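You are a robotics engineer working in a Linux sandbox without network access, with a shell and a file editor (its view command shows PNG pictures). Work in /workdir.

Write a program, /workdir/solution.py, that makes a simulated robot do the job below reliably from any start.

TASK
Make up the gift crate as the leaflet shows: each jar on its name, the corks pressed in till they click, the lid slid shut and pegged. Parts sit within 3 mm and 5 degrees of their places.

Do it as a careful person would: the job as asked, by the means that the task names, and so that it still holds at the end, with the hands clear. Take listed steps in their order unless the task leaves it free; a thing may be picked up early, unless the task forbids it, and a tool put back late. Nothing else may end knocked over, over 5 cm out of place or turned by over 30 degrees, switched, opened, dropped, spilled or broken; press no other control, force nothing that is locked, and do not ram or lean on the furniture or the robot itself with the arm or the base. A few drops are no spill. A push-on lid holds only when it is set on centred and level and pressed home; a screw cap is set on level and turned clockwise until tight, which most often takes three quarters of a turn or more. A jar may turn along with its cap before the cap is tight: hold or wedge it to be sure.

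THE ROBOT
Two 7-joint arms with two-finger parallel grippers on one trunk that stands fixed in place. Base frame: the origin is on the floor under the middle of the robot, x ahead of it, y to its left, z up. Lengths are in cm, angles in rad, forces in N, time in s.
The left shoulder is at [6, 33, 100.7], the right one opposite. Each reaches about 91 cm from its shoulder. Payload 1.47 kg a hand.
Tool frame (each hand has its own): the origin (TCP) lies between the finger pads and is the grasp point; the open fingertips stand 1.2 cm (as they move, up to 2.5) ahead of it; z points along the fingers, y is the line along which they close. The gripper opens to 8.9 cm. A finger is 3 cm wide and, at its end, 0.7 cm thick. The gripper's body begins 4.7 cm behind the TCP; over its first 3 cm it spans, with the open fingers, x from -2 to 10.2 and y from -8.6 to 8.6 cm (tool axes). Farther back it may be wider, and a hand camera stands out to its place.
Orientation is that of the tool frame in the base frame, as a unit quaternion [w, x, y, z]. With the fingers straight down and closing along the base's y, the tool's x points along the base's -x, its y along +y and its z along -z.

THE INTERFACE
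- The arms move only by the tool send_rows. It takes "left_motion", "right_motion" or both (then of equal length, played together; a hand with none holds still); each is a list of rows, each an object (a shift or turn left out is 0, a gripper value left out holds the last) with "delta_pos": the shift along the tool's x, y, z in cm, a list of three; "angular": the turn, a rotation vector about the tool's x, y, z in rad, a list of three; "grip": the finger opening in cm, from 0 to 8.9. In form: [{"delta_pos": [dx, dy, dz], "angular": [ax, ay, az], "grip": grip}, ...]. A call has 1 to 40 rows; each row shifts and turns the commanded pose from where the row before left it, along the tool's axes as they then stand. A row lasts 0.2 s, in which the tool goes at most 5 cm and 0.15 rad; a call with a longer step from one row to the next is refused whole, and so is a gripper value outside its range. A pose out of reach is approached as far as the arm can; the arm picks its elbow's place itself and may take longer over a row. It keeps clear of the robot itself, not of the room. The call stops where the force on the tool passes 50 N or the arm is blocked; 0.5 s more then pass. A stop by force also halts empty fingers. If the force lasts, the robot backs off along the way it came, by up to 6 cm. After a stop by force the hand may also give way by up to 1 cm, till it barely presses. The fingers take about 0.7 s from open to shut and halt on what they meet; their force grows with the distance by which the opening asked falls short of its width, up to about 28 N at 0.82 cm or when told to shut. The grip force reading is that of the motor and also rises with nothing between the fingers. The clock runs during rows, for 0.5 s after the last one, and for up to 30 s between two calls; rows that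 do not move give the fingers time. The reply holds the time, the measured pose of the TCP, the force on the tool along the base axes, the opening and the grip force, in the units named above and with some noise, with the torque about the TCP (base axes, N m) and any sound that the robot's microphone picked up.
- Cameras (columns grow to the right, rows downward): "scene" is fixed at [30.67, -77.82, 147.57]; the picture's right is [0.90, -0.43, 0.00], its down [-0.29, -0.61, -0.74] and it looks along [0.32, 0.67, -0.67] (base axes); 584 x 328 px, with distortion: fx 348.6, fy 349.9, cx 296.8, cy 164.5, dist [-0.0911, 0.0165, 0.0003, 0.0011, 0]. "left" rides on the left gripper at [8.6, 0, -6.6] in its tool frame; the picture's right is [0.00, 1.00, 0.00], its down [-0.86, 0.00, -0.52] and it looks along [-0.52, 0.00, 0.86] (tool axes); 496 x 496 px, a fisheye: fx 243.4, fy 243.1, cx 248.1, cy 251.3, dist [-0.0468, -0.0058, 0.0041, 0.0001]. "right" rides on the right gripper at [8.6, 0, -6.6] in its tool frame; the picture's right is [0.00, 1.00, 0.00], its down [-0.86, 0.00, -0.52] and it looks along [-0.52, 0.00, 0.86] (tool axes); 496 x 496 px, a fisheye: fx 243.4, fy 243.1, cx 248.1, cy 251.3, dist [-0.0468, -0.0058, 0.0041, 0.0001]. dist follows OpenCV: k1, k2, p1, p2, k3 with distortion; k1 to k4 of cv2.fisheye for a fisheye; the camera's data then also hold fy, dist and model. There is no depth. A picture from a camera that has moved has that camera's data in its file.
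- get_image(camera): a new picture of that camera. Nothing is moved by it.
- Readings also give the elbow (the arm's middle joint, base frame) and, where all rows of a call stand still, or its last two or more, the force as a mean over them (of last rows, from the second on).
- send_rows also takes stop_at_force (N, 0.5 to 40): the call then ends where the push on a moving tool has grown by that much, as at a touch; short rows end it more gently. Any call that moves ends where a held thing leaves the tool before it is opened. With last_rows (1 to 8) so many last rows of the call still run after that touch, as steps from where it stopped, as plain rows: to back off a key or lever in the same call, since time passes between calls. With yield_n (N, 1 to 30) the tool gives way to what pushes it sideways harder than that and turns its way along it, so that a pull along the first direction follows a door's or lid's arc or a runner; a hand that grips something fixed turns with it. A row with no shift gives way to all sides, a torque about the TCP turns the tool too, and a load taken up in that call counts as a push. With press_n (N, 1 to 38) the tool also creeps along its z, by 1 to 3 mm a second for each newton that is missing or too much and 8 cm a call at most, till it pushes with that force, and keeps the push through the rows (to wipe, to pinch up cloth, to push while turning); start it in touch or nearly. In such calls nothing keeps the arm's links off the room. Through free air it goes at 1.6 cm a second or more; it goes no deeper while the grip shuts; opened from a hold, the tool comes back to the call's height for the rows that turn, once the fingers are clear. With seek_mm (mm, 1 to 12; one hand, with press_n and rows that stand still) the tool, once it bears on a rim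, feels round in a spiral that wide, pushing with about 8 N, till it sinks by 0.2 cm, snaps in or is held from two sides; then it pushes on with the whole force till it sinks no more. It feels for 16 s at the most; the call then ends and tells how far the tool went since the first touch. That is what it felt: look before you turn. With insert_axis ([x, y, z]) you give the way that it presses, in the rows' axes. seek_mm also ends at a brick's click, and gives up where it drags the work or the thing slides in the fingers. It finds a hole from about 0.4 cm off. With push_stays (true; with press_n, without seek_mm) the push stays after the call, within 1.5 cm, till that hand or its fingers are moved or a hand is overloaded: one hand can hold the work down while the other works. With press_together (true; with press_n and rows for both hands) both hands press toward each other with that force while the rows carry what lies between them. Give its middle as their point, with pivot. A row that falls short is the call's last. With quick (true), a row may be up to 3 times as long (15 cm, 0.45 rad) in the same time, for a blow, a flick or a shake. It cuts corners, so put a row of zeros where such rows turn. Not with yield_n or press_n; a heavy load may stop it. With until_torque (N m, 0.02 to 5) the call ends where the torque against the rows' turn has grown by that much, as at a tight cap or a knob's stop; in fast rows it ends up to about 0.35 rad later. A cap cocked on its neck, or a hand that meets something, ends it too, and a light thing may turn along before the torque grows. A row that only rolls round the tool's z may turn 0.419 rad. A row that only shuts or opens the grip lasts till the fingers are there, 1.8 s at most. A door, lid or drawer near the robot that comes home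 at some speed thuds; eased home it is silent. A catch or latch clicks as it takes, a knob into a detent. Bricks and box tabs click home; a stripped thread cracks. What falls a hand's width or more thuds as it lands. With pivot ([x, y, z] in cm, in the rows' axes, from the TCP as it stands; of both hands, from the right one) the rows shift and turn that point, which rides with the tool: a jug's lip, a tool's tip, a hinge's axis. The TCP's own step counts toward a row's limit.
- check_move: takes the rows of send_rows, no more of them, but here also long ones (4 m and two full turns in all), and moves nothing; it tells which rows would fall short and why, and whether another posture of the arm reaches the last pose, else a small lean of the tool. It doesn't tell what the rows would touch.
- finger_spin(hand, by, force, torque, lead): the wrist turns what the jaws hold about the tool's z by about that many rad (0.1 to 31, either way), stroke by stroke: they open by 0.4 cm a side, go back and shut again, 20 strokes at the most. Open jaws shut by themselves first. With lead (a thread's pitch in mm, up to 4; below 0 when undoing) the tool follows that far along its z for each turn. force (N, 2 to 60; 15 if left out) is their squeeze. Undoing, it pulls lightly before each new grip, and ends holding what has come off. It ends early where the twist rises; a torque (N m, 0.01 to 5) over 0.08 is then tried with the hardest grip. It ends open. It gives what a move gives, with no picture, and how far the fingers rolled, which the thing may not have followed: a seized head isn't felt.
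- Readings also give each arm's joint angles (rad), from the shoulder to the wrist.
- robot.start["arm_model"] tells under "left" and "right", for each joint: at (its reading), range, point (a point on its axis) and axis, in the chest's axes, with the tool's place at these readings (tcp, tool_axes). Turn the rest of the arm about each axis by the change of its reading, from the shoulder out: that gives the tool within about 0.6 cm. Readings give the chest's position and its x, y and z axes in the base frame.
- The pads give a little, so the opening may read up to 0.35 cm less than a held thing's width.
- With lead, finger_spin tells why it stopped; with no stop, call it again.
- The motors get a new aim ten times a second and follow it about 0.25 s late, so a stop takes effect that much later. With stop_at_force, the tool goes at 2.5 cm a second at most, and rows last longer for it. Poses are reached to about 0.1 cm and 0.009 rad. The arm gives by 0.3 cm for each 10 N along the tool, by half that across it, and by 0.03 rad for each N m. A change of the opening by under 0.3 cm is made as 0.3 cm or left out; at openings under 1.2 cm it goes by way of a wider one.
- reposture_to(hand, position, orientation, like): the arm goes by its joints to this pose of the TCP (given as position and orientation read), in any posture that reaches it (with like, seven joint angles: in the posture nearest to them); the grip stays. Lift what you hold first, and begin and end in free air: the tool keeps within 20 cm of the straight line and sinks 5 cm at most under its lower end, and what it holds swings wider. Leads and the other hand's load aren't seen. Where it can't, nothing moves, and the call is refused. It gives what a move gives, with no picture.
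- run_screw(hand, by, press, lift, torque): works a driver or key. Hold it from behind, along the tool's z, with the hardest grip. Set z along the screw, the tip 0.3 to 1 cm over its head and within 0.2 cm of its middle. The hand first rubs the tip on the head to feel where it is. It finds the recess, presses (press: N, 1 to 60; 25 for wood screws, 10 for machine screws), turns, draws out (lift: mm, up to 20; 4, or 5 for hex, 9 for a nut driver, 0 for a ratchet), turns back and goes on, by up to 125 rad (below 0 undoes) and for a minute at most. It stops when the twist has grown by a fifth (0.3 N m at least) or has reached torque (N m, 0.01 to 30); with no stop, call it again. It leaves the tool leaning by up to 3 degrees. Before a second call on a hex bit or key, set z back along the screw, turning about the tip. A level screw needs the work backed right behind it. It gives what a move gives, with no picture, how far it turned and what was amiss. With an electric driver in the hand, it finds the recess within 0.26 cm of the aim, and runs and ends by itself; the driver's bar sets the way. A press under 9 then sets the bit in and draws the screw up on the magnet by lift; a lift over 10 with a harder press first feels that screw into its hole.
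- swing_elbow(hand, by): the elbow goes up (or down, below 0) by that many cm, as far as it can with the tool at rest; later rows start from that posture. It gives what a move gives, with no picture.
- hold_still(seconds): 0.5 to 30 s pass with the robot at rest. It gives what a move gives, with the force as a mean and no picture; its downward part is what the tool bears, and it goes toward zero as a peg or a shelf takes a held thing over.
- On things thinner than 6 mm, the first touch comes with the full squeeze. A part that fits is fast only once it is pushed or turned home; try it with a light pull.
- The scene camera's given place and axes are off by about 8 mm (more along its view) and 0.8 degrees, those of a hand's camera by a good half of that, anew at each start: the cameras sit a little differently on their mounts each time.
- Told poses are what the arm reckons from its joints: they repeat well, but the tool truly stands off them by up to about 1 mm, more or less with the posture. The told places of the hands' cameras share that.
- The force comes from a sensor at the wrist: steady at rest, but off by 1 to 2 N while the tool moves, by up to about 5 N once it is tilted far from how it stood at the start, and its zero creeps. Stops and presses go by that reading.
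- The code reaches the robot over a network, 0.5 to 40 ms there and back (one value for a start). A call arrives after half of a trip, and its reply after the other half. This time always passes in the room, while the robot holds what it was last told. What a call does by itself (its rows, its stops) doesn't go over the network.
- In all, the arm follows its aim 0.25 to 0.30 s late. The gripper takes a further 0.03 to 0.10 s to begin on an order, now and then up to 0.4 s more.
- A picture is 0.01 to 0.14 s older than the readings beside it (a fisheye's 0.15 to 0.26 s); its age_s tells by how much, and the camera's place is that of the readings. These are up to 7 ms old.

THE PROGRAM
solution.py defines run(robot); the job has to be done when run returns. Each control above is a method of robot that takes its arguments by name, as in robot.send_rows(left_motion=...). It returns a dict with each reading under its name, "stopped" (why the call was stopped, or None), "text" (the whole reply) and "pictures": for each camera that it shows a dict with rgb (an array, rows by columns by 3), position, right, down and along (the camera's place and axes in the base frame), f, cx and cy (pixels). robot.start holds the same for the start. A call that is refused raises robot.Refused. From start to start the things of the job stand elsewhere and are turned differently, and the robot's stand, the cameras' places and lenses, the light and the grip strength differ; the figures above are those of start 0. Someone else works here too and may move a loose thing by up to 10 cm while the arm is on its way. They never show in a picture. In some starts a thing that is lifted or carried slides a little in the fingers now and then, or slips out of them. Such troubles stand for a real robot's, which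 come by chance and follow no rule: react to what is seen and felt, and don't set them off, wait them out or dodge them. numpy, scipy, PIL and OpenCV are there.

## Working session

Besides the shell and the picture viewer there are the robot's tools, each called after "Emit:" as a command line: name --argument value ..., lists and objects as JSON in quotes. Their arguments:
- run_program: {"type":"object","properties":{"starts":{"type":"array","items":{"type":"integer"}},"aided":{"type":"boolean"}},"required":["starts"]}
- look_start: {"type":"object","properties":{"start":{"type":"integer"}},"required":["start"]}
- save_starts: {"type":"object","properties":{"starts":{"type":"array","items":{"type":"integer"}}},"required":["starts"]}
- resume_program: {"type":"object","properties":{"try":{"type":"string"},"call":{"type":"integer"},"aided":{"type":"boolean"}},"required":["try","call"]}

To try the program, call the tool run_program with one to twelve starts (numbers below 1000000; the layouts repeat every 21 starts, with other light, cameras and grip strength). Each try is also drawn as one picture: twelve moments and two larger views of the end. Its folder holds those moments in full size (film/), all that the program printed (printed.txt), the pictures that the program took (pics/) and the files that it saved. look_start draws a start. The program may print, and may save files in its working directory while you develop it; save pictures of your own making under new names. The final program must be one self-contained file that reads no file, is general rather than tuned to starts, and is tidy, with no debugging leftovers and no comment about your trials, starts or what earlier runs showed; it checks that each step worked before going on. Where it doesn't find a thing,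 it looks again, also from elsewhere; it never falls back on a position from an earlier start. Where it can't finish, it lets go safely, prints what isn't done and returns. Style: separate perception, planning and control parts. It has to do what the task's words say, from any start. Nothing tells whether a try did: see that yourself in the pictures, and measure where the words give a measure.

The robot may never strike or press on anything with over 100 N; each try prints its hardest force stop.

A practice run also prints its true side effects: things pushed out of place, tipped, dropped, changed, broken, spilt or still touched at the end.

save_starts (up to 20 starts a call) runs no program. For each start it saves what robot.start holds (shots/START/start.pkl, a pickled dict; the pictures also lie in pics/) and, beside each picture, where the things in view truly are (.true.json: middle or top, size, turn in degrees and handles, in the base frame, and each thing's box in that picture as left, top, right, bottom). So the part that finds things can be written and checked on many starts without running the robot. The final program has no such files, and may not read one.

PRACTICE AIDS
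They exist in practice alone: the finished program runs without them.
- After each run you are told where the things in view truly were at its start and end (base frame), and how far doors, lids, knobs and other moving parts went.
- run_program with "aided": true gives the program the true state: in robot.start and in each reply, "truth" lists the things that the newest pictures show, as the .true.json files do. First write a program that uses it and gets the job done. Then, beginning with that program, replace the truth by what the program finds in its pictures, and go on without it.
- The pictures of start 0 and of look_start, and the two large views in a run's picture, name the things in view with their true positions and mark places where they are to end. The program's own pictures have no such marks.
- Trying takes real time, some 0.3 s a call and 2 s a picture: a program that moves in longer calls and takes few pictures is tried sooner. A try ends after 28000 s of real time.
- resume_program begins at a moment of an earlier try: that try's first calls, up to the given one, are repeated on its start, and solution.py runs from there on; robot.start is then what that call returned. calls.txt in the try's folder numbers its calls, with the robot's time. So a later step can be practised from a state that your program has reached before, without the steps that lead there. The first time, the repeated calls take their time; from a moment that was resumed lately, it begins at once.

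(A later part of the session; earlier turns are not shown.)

```bash
cd /workdir; cat src/40_planning.py
```

```text
# ======================================================================================
# Planning
# ======================================================================================

LEANS = np.radians(np.arange(0, 46, 5))
PINCH_LEANS = np.radians(np.arange(-30, 61, 10))
YAWS = np.radians(np.arange(-120, 120.1, 7.5))
PAD_SHIFTS = (-0.8, -0.4, 0.0, 0.4, 0.8)
PAD_PLACES = (-1.3, -0.8, 0.0, 0.8, 1.3)
GRASP_SLACK, RELEASE_SLACK = 1.4, 0.4    # how much wider than the thing the fingers stand
HEADROOM = 0.12                          # kept between the gripper and what lies under it
CARRY_GAP = 1.2                          # kept around the gripper and its load on their way
SAG = 0.9                                # and more under the load, which may slide down in the fingers
MIDDLE = np.array([61.0, 3.0, TABLE_TOP])    # where both arms work with ease
EASY_REACH = 70.5                        # from a shoulder, with the fingers straight down
PARKED = {side: Frame((58.0, y, 96.0), tool_axes(0.0, 0.1)) for side, y in zip(SIDES, (42.0, -42.0))}


class Relief:
    """How high things stand over each spot of the table, each widened by a margin."""

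    CELL, CORNER, SIZE = 0.05, np.array([40.0, -75.0]), np.array([1400, 2800])

    def __init__(self, solids, margin, ground=TABLE_TOP):
        self.heights = np.full(self.SIZE, ground, np.float32)
        tops = [solid.corners()[:, 2].max() for solid in solids]
        for k in np.argsort(tops):
            cells = (solids[k].grown(margin).corners()[:, :2] - self.CORNER) / self.CELL
            outline = cv2.convexHull(np.round(cells[:, ::-1] * 16).astype(np.int32))
            cv2.fillConvexPoly(self.heights, outline, float(max(tops[k], ground)), shift=4)

    def room(self, points):
        """How far each set of points could go down before it meets something; below 0 it is in it."""
        cells = np.clip(((points[..., :2] - self.CORNER) / self.CELL + 0.5).astype(int), 0, self.SIZE - 1)
        return (points[..., 2] - self.heights[cells[..., 0], cells[..., 1]]).min(-1)


def tool_at(tips, axes, opening):
    """The tool's pose that puts the middle of its fingertips at a point."""
    return Frame(tips - axes[:, 2] * tip_ahead(opening), axes)


def within_reach(side, p, axes, rise=0.0):
    """Whether the arm gets to these poses, and also as far above them."""
    aimed = np.arctan2(axes[..., 1, 0], axes[..., 0, 0]) - bearing(side, np.reshape(p, (-1, 3))[0])
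    furthest = np.maximum(stretch(side, p, axes), stretch(side, p + UP * rise, axes))
    return (furthest <= MAX_STRETCH) & (np.abs(wrap(aimed)) < np.radians(135))


def viewpoint(scene, side, points, point, height, yaw=None, back=0.0):
    """A pose of a hand, with these points on it, that has the camera over a point, or as near as can be."""
    ahead = bearing(side, point)
    yaw = ahead / 2 if yaw is None else yaw
    relief = Relief(scene.solids(), CARRY_GAP)
    for retreat in np.arange(back, back + 30.0, 2.0):
        lens = point + UP * height - retreat * turn_z(ahead if retreat > back else yaw)[:, 0]
        for lean in np.radians(np.arange(10, 46, 5)) + min(0.4, np.arctan2(retreat, height)):
            axes = tool_axes(yaw, min(lean, 0.8))
            pose = Frame(lens - axes @ LENS, axes)
            pose = pose.raised(max(0.0, CARRY_GAP - relief.room(pose(points))))
            if within_reach(side, pose.p, axes) and pose.p[2] < lens[2] + 2.0:
                return pose
    return PARKED[side]


def side_viewpoint(scene, side, tool, point):
    """A pose from which one hand's camera sees, across the other's fingers, what they hold at a point."""
    outward, relief = 1 if side == "left" else -1, Relief(scene.solids(), CARRY_GAP)
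    azimuths = sorted(outward * np.radians(np.arange(85, 166, 10)),
                      key=lambda a: abs(wrap(a - heading(tool.R[:, 1]), np.pi)) + 0.5 * abs(abs(a) - 2.0))
    for azimuth in azimuths:
        axes = tool_axes(wrap(azimuth + np.pi), 0.9)
        pose = Frame(point + turn_z(azimuth) @ (18.0, 0.0, 14.0) - axes @ LENS, axes)
        pose = pose.raised(max(0.0, CARRY_GAP - relief.room(pose(hand_points(0.0, WIDE_OPEN)))))
        if within_reach(side, pose.p, axes):
            return pose
    return None


def calibration_poses(side, point):
    """Poses that aim the camera at a point with the tool turned in several ways."""
    sign, poses = 1 if side == "right" else -1, []
    for distance, *angles in ((28, 10, 28, 0), (23, 10, 42, 0), (23, 90, 15, -15), (23, -65, 20, 20), (21, 0, 12, 0)):
        axes = tool_axes(*np.radians(angles) * (sign, 1, sign))
        pose = Frame(point - axes @ (LENS + distance * LENS_AXIS), axes)
        while stretch(side, pose.p, axes) > MAX_STRETCH:
            pose = pose.shifted(-turn_z(bearing(side, point))[:, 0])
        poses.append(pose)
    return poses


@lru_cache(maxsize=64)
def hand_points(*openings):
    """The gripper's edge points in its tool frame, for each of the openings."""
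    return np.vstack([gripper_points(opening) + UP * tip_ahead(opening) for opening in openings])


def pose_between(a, b, share, side):
    """Poses blend by position, yaw, lean and roll, so that what is held upright stays upright."""
    c = pose_numbers(a, side) * (1 - share) + pose_numbers(b, side) * share
    return Frame(c[:3], tool_axes(*c[3:]))


def pose_numbers(pose, side):
    angles, ahead = tool_angles(pose.R), bearing(side, pose.p)
    angles[0] = ahead + wrap(angles[0] - ahead)
    return np.r_[pose.p, angles]


def route(scene, side, start, goal, points):
    """Poses that take the tool, with these points on it, up, across and down to the goal.

    A long way stays above the tallest part throughout, since any of them may be moved into it.
    """
    far = np.linalg.norm((goal.p - start.p)[:2]) > 8.0
    relief = Relief(scene.solids(), CARRY_GAP, TABLE_TOP + (RIM - 0.6) * far)
    poses = [pose_between(start, goal, share, side) for share in np.linspace(0, 1, 40)]
    rooms = np.array([relief.room(pose(points)) for pose in poses])
    if rooms.min() > CARRY_GAP - 0.1:
        return [goal]
    height = max(pose.p[2] + CARRY_GAP - room for pose, room in zip(poses, rooms))
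    return [pose.raised(height - pose.p[2]) for pose in (start, goal) if pose.p[2] < height] + [goal]


class Option:
    """One way of doing something: a hand, what it costs, and the particulars by name."""

    def __init__(self, cost, side, **particulars):
        self.cost, self.side = cost, side
        self.__dict__.update(particulars)


class Berth:
    """Where an upright round thing is taken from or set down, and the room there for the fingers."""

    def __init__(self, scene, thing, foot, opening, margins, offsets=((0.0, 0.0),), max_drop=0.0):
        self.shape, self.foot, self.top = thing.shape, foot.p, foot.p + UP * thing.shape.heights[1]
        self.yaws = YAWS + wrap(foot.yaw, np.pi / 2)
        self.offsets = np.c_[offsets, np.zeros(len(offsets))] @ foot.R.T
        self.width, self.max_drop = thing.shape.width, max_drop
        self.rise = TABLE_TOP + RIM + CARRY_GAP - foot.p[2]
        self.points = gripper_points(opening) + UP * (tip_ahead(opening) - tip_ahead(self.width))
        self.reliefs = [Relief(scene.solids(without=thing), margin) for margin in margins]

    def best(self, side, lean, shift, depths):
        """For each depth of grip the lowest cost, with the tool's yaw and where the thing's foot then is."""
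        axes = tool_axes(self.yaws, lean)
        tips = self.top - shift * axes[:, :, 0]
        able = within_reach(side, tips - axes[:, :, 2] * tip_ahead(self.width), axes, self.rise)
        if not able.any():
            return [None] * len(depths)
        yaws = self.yaws[able]
        points = (turned(self.points, axes[able]) + tips[able, None]) + self.offsets[:, None, None]
        room = np.array([relief.room(points) for relief in self.reliefs]) - HEADROOM
        aside = np.linalg.norm(self.offsets, axis=1)
        base = (np.arange(len(self.reliefs))[:, None, None] * 0.7 + (0.6 * (aside > 0.15) + 1.5 * aside)[:, None]
                + 0.25 * np.abs(yaws - bearing(side, self.top) / 2))
        found = []
        for depth in depths:
            drop = np.maximum(depth - room, 0.0)
            costs = np.where(drop <= self.max_drop, base + 3.0 * drop, np.inf)
            m, o, y = np.unravel_index(costs.argmin(), costs.shape)
            foot = self.foot + self.offsets[o] + UP * drop[m, o, y]
            found.append(Option(costs[m, o, y], side, yaw=yaws[y], foot=foot) if np.isfinite(costs[m, o, y]) else None)
        return found


def source_berth(scene, thing, frame):
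    return Berth(scene, thing, frame, thing.shape.width + GRASP_SLACK, (0.6, 0.25))


def grip_cost(lean, shift, depth, deepest):
    """What speaks against a grip from above on a round thing; it has to come near the middle of the pads."""
    middle = shift + depth * np.sin(lean) / 2
    return 0.8 * lean + 1.2 * middle ** 2 + 1.5 * (deepest / depth - 1) if abs(middle) < 0.9 else np.inf


def plan_transfer(source, target, depths):
    """The cheapest way to take a round thing at one berth and set it down upright at another."""
    best, least = None, np.inf
    for side, lean, shift in product(SIDES, LEANS, PAD_SHIFTS):
        if min(grip_cost(lean, shift, depth, depths[0]) for depth in depths) >= least:
            continue
        takes = source.best(side, lean, shift, depths)
        puts = target.best(side, lean, shift, depths) if any(takes) else ()
        for depth, take, put in zip(depths, takes, puts):
            cost = take.cost + put.cost + grip_cost(lean, shift, depth, depths[0]) if take and put else np.inf
            if cost < least:
                best, least = round_option(cost, side, source.shape, lean, shift, depth, take.yaw, put), cost
    return best


def round_option(cost, side, shape, lean, shift, depth, yaw, put):
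    """A grip on a round thing from above, and the frame that it is let go in."""
    axes = tool_axes(yaw, lean)
    grip = tool_at(UP * (shape.heights[1] - depth) - shift * axes[:, 0], axes, shape.width)
    return Option(cost, side, grip=grip, width=shape.width, opening=shape.width + GRASP_SLACK,
                  journey=[Frame(put.foot, turn_z(put.yaw - yaw))])


def plan_move(scene, thing, target, depths):
    """An upright round thing's way to a berth, and whether that is only its first leg, to a spot on the table."""
    source = source_berth(scene, thing, thing.frame)
    direct = plan_transfer(source, target, depths)
    if direct and direct.cost < 3.0:
        return direct, False
    for spot in free_spots(scene, thing, MIDDLE, 3.2)[:4 if direct else 14]:
        relay = source_berth(scene, thing, Frame(spot))
        second = plan_transfer(relay, target, depths)
        if second and (not direct or second.cost < direct.cost - 1.2):
            first = plan_transfer(source, relay, depths)
            if first:
                return first, True
    return direct, False


def round_options(target, depths):
    """Grips from all round a thing, by either hand, with which it can be set down at a berth."""
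    options = []
    for side, lean in product(SIDES, LEANS):
        ways = [(put.cost + grip_cost(lean, shift, depth, depths[0]), shift, depth, put) for shift in PAD_SHIFTS
                for depth, put in zip(depths, target.best(side, lean, shift, depths)) if put]
        cost, shift, depth, put = min(ways, key=lambda way: way[0], default=[np.inf] * 4)
        if np.isfinite(cost):
            options += [round_option(cost, side, target.shape, lean, shift, depth, yaw, put)
                        for yaw in np.radians(np.arange(0, 360, 20))]
    return sorted(options, key=lambda option: option.cost)


def rigid_options(scene, thing, grips, journeys, width, opening):
    """The hands, grips and journeys that get a thing to its place, the cheapest first.

    Grips are (cost, tool pose in the thing's frame), journeys (cost, frames that the thing goes through).
    """
    reliefs = [Relief(scene.solids(without=thing), margin) for margin in (0.5, 0.2)]
    points, options = hand_points(width, opening), []
    for (a, grip), (b, journey), side in product(grips, journeys, SIDES):
        poses = [frame @ grip for frame in journey]
        if all(within_reach(side, pose.p, pose.R) for pose in poses):
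            blocked = sum(any(relief.room(pose(points)) <= 0 for pose in poses) for relief in reliefs)
            if blocked < len(reliefs):
                options.append(Option(a + b + 2.0 * blocked, side, grip=grip, width=width, opening=opening, journey=journey))
    return sorted(options, key=lambda option: option.cost)


def way_out(axes):
    """The steepest way along the pads, by which the fingers come and go."""
    return unit(UP - axes[..., 1] * axes[..., 2, 1, None])


def can_take(side, relief, p, axes, points):
    """Whether a hand with these points on it gets down to each of a stack of poses, and up from there."""
    able = within_reach(side, p, axes, RIM + 1) & (axes[:, 2, 2] < -0.45) & (np.abs(axes[:, 2, 1]) < 0.8)
    for out in (0.0, 1.5, 3.5):
        if able.any():
            able[able] = relief.room(turned(points, axes[able]) + (p + out * way_out(axes))[able, None]) > 0
    return able


def plan_taking(scene, thing, options):
    """The first of the options by which a thing can be taken from where it is."""
    for margin in (0.5, 0.2):
        relief = Relief(scene.solids(without=thing), margin)
        for option in options:
            pose = thing.frame @ option.grip
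            points = hand_points(option.width, option.opening)
            if can_take(option.side, relief, pose.p[None], pose.R[None], points)[0] and not thing.eluded(pose):
                return option
    return None


def edge_grips(top, yaws, width, depth, leans=LEANS[:8]):
    """Grips from above on an edge, with the lowest corner of the fingertips at this depth."""
    return [(lean, tool_at(top - UP * (depth - 1.5 * np.sin(lean)), tool_axes(yaw, lean), width))
            for yaw, lean in product(yaws, leans)]


def divider_options(scene, divider, seat):
    """The divider is as long as the crate is wide inside, so it goes in askew and is then turned square."""
    long = divider.shape is LONG_DIVIDER
    grips = [(cost + 0.05 * abs(along), grip) for along in ((0.0, 3.2, -3.2, 6.4, -6.4) if long else (3.0, -3.0))
             for cost, grip in edge_grips(np.array([along, 0, DIVIDER_HEIGHT]), (0.0, np.pi), 0.3, 1.8)]
    journeys = []
    for flip, skew in product((0.0, np.pi), np.radians((17, -17) if long else (28, -28))):
        down = scene.crate.frame @ seat @ Frame.upright(0, 0, 0, flip)
        square = down.raised(GUIDE_TOP + 0.8 - FLOOR)
        askew = square @ Frame.upright(0, 0, 0, skew)
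        turning = abs(wrap(down.yaw + skew - divider.frame.yaw))
        journeys.append((0.3 * turning, [askew.raised(RIM + 0.7 - GUIDE_TOP), askew, square, down]))
    return rigid_options(scene, divider, grips, journeys, 0.3, 2.0)


LID_SHUT = Frame((HOLES[0][0] - BAR_X, 0.0, SILL))
LID_TRAVEL = 27.2     # from where its leading edge is level with the crate's low end


def plan_lid(scene, lid):
    grips = [(cost + 0.1 * abs(along), grip) for along in (0.0, 2.0, -2.0)
             for cost, grip in edge_grips(np.array([BAR_X, along, BAR_TOP]), (np.pi / 2, -np.pi / 2), 1.6, 1.35)]
    outs = (8.0, 0.0) if lid.packed else (LID_TRAVEL + 2, 8.0, 0.0)
    journey = [scene.crate.frame @ LID_SHUT.shifted((out, 0, 0.2)) for out in outs]
    return plan_taking(scene, lid, rigid_options(scene, lid, grips, [(0.0, journey)], 1.6, 3.4))


def plan_touch(side, tips, yaw):
    """Shut fingers at a point, as upright as the reach allows."""
    for lean in LEANS:
        pose = tool_at(tips, tool_axes(yaw, lean), 0.0)
        if within_reach(side, pose.p, pose.R, 5.0):
            return pose
    return None


def plan_drag(scene):
    """Draws the crate by its front wall to where both arms work in it with ease; None if that gains little."""
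    crate = scene.crate
    loose = [thing for thing in scene.resting(crate) if not thing.packed]

    def strain(frame):
        """How far the crate's ends are beyond easy reach, and how much it crowds the loose things."""
        ends = frame([(-1.5 * PITCH, 0, 0), (1.5 * PITCH, 0, 0)])
        total = max(0.0, *(np.linalg.norm((end - SHOULDER[side])[:2]) - EASY_REACH for end, side in zip(ends, SIDES)))
        for thing in loose:
            plan = frame.local(thing.frame(thing.shape.underside))[:, :2]
            gap = np.linalg.norm(plan - np.clip(plan, CRATE.plan.min(0), CRATE.plan.max(0)), axis=1).min()
            total += 3.0 * max(0.0, (4.2 if thing.shape.width < 1 else 1.5) - gap)
        return total

    now, options = strain(crate.frame), []
    if now <= 1.0:
        return None
    for dx, dy, turning in product(np.arange(4, -12.1, -1.0), np.arange(-6, 6.1, 1.5), (0.0, -0.08, 0.08, -0.16, 0.16)):
        way = [Frame(crate.frame.p + k * np.array([dx, dy, 0]), turn_z(crate.frame.yaw + k * turning))
               for k in np.linspace(0, 1, 9)]
        gain = now - strain(way[-1])
        if gain > 1.0:
            options.append((0.25 * np.hypot(dx, dy) + 4 * abs(turning) - gain, way))
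    relief = Relief([solid for thing in loose for solid in thing.solids()] + scene.fixtures
                    + [solid for thing in scene.things for solid in thing.stand], 0.8)
    grips = edge_grips(np.array([0.0, -6.8, RIM]), (0.0, np.pi), 0.8, 1.2, LEANS)
    for _, way in sorted(options, key=lambda option: option[0]):
        counts = [np.sum(relief.room(frame.raised(0.1)(CRATE.underside)[:, None]) < 0) for frame in way]
        if counts[-1] == 0 and max(counts) <= counts[0]:
            return plan_taking(scene, crate, rigid_options(scene, crate, grips, [(0.0, way[-1:])], 0.8, 2.2))
    return None


def plan_press(scene, thing, opening, way):
    """Sets the fingertips on a thing's top, to press it down and perhaps draw it along a way.

    Leaning fingers bear with their rear corner, which goes as near the middle as the walls allow.
    """
    top, points = np.r_[thing.middle[:2], thing.frame(thing.shape.hull)[:, 2].max()], hand_points(opening)
    relief = Relief(scene.solids(thing), 0.2)
    options = [Option(lean + 0.3 * behind + 0.1 * abs(yaw - bearing(side, top) / 2) + 0.02 * abs(bearing(side, top)),
                      side, yaw=yaw, lean=lean, behind=behind)
               for side, lean, yaw, behind in product(SIDES, LEANS[:8], YAWS[::2], (0.2, 0.6, 1.0))]
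    for option in sorted(options, key=lambda o: o.cost):
        axes = tool_axes(option.yaw, option.lean)
        corner = 1.5 * axes[:, 0] - option.behind * turn_z(option.yaw)[:, 0]
        option.pose = tool_at(top + corner * (option.lean > 0), axes, opening)
        if (within_reach(option.side, option.pose.p, axes, 4.0)
                and min(relief.room(option.pose(points) + shift) for shift in (0.0, way)) > 0.1):
            return option
    return None


def free_spots(scene, thing, near, radius):
    """Places on the table with this much room all round, the nearest first and no two close together."""
    relief = Relief(scene.solids(without=thing), 0.0)
    disc = np.vstack([ring(r, 0.1, int(12 * r) + 6) for r in np.linspace(0.2, radius, int(radius / 0.25))])
    spots = []
    for spot in sorted(product(np.arange(54.0, 84.0), np.arange(-44.0, 46.0), [TABLE_TOP]),
                       key=lambda spot: np.linalg.norm(near - spot)):
        if all(np.hypot(*(other - spot)[:2]) > 2.5 for other in spots) and relief.room(disc + spot) > 0:
            spots.append(np.array(spot))
            if len(spots) == 14:
                break
    return spots
```

```bash
cd /workdir; cat src/55_survey.py src/35_scene.py
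```

```text
# ======================================================================================
# Looking around: moves the cameras and keeps the scene up to date
# ======================================================================================

LOOKOUTS = [("right", 70, -5), ("right", 57, -6), ("right", 58, -32), ("right", 76, -36), ("right", 58, -46),
            ("left", 58, 18), ("left", 74, 20), ("left", 62, 34), ("left", 80, 34), ("left", 84, 8)]


class Surveyor:
    def __init__(self, arms, scene):
        self.arms, self.scene = arms, scene
        self.views = {}

    def find(self, shape, near, count=1, yaw=0.0, without=None):
        """Frames of things of a shape, looked for from one lookout after another, the nearest first."""
        yaws = (0.0,) if shape.round else yaw + np.radians(np.arange(-45, 46, 2.5))
        lookouts = sorted(LOOKOUTS, key=lambda lookout: np.hypot(*(np.array(lookout[1:]) - near[:2])))
        for turned_by, (side, x, y) in product((None, 0.7), lookouts):
            key, point = (turned_by, side, x, y), np.array([x, y, TABLE_TOP])
            if key not in self.views:
                self.views[key] = self.arms.use(side).look_at(point, 27.0 if shape.radius > 13 else 24.0, turned_by)
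            for frame in self.scene.spot(self.views[key], shape, point, 17.0, yaws, count, without):
                yield frame
                count -= 1
            if not count:
                return
        raise Mishap(f"a {shape.colour} part is nowhere to be seen")

    def seek(self, thing, point):
        """Looks at a point from several sides; gives the likeliest pose of a lost thing near it, and its score."""
        scene, hand = self.scene, self.arms.nearer(point)
        ahead = bearing(hand.side, point)
        views = [hand.look_at(point, 20.0)] + [hand.look_at(point, 17.0, ahead + yaw, 7.0) for yaw in (-1.5, 0.0, 1.5)]
        for other in scene.resting():
            if other.shape.round and np.linalg.norm(other.frame.p - point) < 12:
                scene.track(views[0], other, 1.0)
        return scene.search(views, thing, point)

    def find_fallen(self, thing):
        """Finds a thing that may lie any way up, beginning where it was lost."""
        last, best = thing.middle, (0.0, None)
        places = sorted((np.array([x, y, 0.0]) for _, x, y in LOOKOUTS), key=lambda place: np.hypot(*(place - last)[:2]))
        for place in [last] + places:
            point = np.r_[place[:2], TABLE_TOP + 2.5]
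            for _ in range(3):
                score, frame = self.seek(thing, point)
                point, before = frame(thing.shape.sketch.middle), point
                if score < 0.08 or np.linalg.norm(point - before) < 5.0:
                    break
            best = max(best, (score, frame), key=lambda found: found[0])
            if best[0] > 0.17:
                break
        need(best[0] > 0.08, f"the {thing.name} is nowhere to be seen")
        thing.set(best[1])

    def glance(self, thing, hand=None):
        """Looks at a thing from above, and notes whether it or a neighbour has gone."""
        hand = self.arms.use(hand.side) if hand else self.arms.nearer(thing.frame.p)
        self.scene.review(hand.look_at(thing.frame.p, 22.0), thing)

    def locate(self, thing, hand=None):
        """Makes sure where a thing is, and finds again whatever has gone from its place."""
        scene, crate = self.scene, self.scene.crate
        if not thing.lost:
            self.glance(thing, hand)
        lost = [other for other in scene.things if other.lost and other is not crate and not scene.held]
        if lost and not crate.lost:
            self.glance(crate)
        if crate.lost:
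            self.views = {}
            crate.set(next(self.find(CRATE, crate.frame.p, 1, crate.frame.yaw, crate)))
        for other in lost:
            self.find_fallen(other)

    def check_hold(self, hand):
        """Sees whether what a hand carries has slid in its fingers; only the lid shows well to its own camera."""
        thing, blockers = self.scene.held, self.scene.solids()
        if thing.shape is LID:
            view = hand.look()
        else:
            watcher = self.arms.other(hand)
            pose = side_viewpoint(self.scene, watcher.side, hand.pose, thing.frame.p)
            if not pose:
                return
            view = watcher.look(pose, WIDE_OPEN)
            blockers += [solid.placed(hand.pose).grown(0.15) for solid in gripper_solids(hand.opening)]
        fit = fit_held(view, thing.shape, thing.frame, hand.pose, blockers)
        slide = np.linalg.norm(fit.frame(thing.shape.underside) - thing.frame(thing.shape.underside), axis=1).max()
        if fit.share > 0.6 and fit.doubt[2] < 0.05 and slide > 0.25:
            hand.hold = hand.pose.inverse() @ fit.frame
            thing.set(fit.frame)

    def calibrate(self, side):
        """Finds how the camera sits on the hand, and how high the hand truly is over the table."""
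        hand, crate = self.arms.use(side), self.scene.crate
        yaws, views, frames = np.radians(np.arange(-140, -39, 3)), [], []
        for k in range(6):
            view = hand.look(calibration_poses(side, crate.frame.p + UP)[k - 1]) if k else hand.look_at(crate.frame.p, 28.0)
            for _, frame in search(view, CRATE, TABLE_TOP, crate.frame.p, 12.0 if k else 20.0, yaws):
                fit = fit_floating(view, frame)
                if fit.share > 0.75 and fit.count > 150:
                    views, frames = views + [view], frames + [fit.frame]
                    crate.set(Frame.upright(*fit.frame.p[:2], TABLE_TOP, fit.frame.yaw))
        need(len(views) >= 5, "the crate is in too few views")
        _, frame, share = calibrate(views, frames)
        need(share > 0.7, "the crate moved between the views")
        touch = need(plan_touch(side, frame((0.0, -6.8, RIM)), frame.yaw + np.pi / 2), "the crate is out of reach")
        touch = touch.shifted(touch.R[:, 0] * 1.5 * (touch.R[2, 0] > 0.01))
        hand.travel(touch.raised(2.0), grip=0.0)
        felt = hand.creep(touch.raised(0.5)) and not hand.creep(touch.raised(-0.6), 3.0, 0.08)
        table = frame.p[2] + hand.pose.p[2] - touch.p[2]
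        hand.move(touch.raised(3.0))
        need(felt, "the crate's rim is not where it was seen")
        hand.mount_error, frame, share = calibrate(views, [frame] * len(views), table)
        hand.height_error += table - TABLE_TOP
        hand.aimed = hand.pose
        crate.set(Frame.upright(*frame.p[:2], TABLE_TOP, frame.yaw))

    def survey(self):
        """Finds the leaflet, which is in the arms' way, and every part of the kit."""
        scene, self.views = self.scene, {}
        scene.things, scene.fixtures = [scene.crate], []
        for height, yaw in ((30.0, 0.0), (34.0, -0.4), (26.0, 0.4)):
            foot = find_leaflet(self.arms.use("left").look_at(scene.crate.frame.p, height, yaw, 1.0))
            if foot:
                scene.fixtures = [solid.placed(foot) for solid in leaflet_solids()]
                break
        names = sorted(CELLS, key=lambda name: name == "salt")    # glare can make any jar look white
        parts = [(f"{name} jar", JARS[name], (76 if name in BACK_ROW else 70, 24), 1, 0.0) for name in names]
        parts += [("cork", CORK, (58, 22), 4, 0.0), ("lid", LID, (76, -36), 1, -np.pi / 2),
                  ("long divider", LONG_DIVIDER, (57, -6), 1, -np.pi / 2),
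                  ("short divider", SHORT_DIVIDER, (58, -32), 3, 0.0), ("peg", PEG, (58, -46), 2, 0.0)]
        for name, shape, near, count, yaw in parts:
            for frame in self.find(shape, near, count, yaw):
                scene.add(name, shape, frame)


class Thing:
    """A part of the kit and where it was last seen; once packed, it rides with the crate."""

    def __init__(self, name, shape, frame):
        self.name, self.shape = name, shape
        self.failed_grips = []    # tool poses from which it could not be taken
        self.stand_at(frame)

    @property
    def packed(self):
        return self.carrier is not None

    @property
    def frame(self):
        return self.carrier.frame @ self.local if self.packed else self.local

    @property
    def upright(self):
        return self.frame.tilt < 0.01

    @property
    def middle(self):
        return self.frame(self.shape.sketch.middle)

    def set(self, frame, carrier=None):
        self.carrier, self.lost = carrier, False
        self.local = carrier.frame.inverse() @ frame if carrier else frame

    def stand_at(self, frame):
        """Notes that it was found upright, in its stand if it has one."""
        self.set(frame)
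        self.home, self.stand = frame, [solid.placed(frame) for solid in self.shape.stand]

    def eluded(self, pose):
        return any(np.linalg.norm(pose.p - other.p) < 0.8 and abs(pose.R[:, 1] @ other.R[:, 1]) > 0.98
                   for other in self.failed_grips)

    def solids(self):
        return [solid.placed(self.frame) for solid in self.shape.solids]


class Scene:
    """What is known of the table: the kit's parts and what else stands on it."""

    def __init__(self):
        self.things, self.fixtures = [], []
        self.crate = self.held = None

    def add(self, name, shape, frame):
        self.things.append(Thing(name, shape, frame))
        return self.things[-1]

    def of(self, *shapes):
        return [thing for thing in self.things if thing.shape in shapes]

    def loose(self, *shapes):
        return [thing for thing in self.of(*shapes) if not thing.packed]

    def resting(self, without=None):
        return [thing for thing in self.things if thing not in (without, self.held) and not thing.lost]

    def solids(self, without=None):
        stands = [solid for thing in self.things for solid in thing.stand]
        return self.fixtures + stands + [solid for thing in self.resting(without) for solid in thing.solids()]

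    def search(self, views, thing, centre):
        """How sure the views are that a lost thing lies near a point, any way up, and its frame."""
        stands = [solid for other in self.things for solid in other.stand]
        known = [(solid, ("label", "salt")) for solid in self.fixtures] + [(solid, ("olive",)) for solid in stands]
        known += [(solid, (other.shape.colour, "label")) for other in self.resting(thing) for solid in other.solids()]
        return find_anywhere(views, thing.shape, known, stands + self.fixtures, centre)

    def cork_on(self, jar):
        return next((cork for cork in self.of(CORK)
                     if cork.packed and np.linalg.norm((cork.frame.p - jar.frame.p)[:2]) < 1.5), None)

    def spot(self, view, shape, centre, reach, yaws, count=1, without=None):
        """Where things of a shape that aren't known yet stand in a view, the surest first."""
        riders = [thing for thing in self.things if without and thing.carrier is without]
        others = [thing for thing in self.resting(without) if thing not in riders]
        blockers = [solid for thing in others for solid in thing.solids()]
        found = []
        for score, frame in search(view, shape, TABLE_TOP + shape.lift, centre, reach, yaws, count + 2, blockers):
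            if len(found) == count or score < shape.min_score or any(crowds(shape, frame, other) for other in others):
                continue
            if shape in JARS.values() and jar_colour(view, frame, shape) != shape.colour:
                continue
            load = [solid.placed(frame @ thing.local) for thing in riders for solid in thing.shape.solids]
            fit = fit_standing(view, shape, frame, 0.6, blockers + load)
            if fit.share > 0.6 and fit.doubt[:2].max() < 0.2:
                found.append(fit.frame)
        return found

    def track(self, view, thing, reach=0.6):
        """Fits a thing anew near where it was; tells whether the view shows it there."""
        blockers = self.solids(thing) + (self.held.solids() if self.held else [])
        fit = fit_standing(view, thing.shape, thing.frame, reach, blockers)
        sure = fit.share > 0.62 and fit.count >= 15 and fit.doubt[:2].max() < (0.05 if thing is self.crate else 0.2)
        unmoved = fit.share > 0.45 and fit.count >= 10 and np.linalg.norm(fit.frame.p - thing.frame.p) < 0.2
        if sure:
            thing.set(fit.frame, thing.carrier)
        return sure or (unmoved and not thing.packed and thing.shape not in (CRATE, LID))

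    def review(self, view, thing):
        """Tracks a thing and notes what the view shows to be gone from its place; tells whether all is still there."""
        thing.lost = not self.track(view, thing)
        near = [other for other in self.resting(thing) if np.linalg.norm(other.frame.p - view.eye.p) < 35]
        gone = [other for other in near if not other.packed and other.shape.width > 1
                and is_gone(view, other.shape, other.frame, self.solids(other))]
        for other in gone:
            other.lost = True
        return not (thing.lost or gone)


def footprint(shape, frame):
    plan = shape.plan + np.sign(shape.plan) * (0.0, 0.8 * (shape.width < 1))
    return frame(np.c_[plan, np.zeros(len(plan))])[:, :2].astype(np.float32)


def crowds(shape, frame, thing):
    """Whether a shape at this frame would share its place with a thing."""
    plans = footprint(shape, frame), footprint(thing.shape, thing.frame)
    return cv2.intersectConvexConvex(*plans)[0] > 0.25 * min(map(cv2.contourArea, plans))
```

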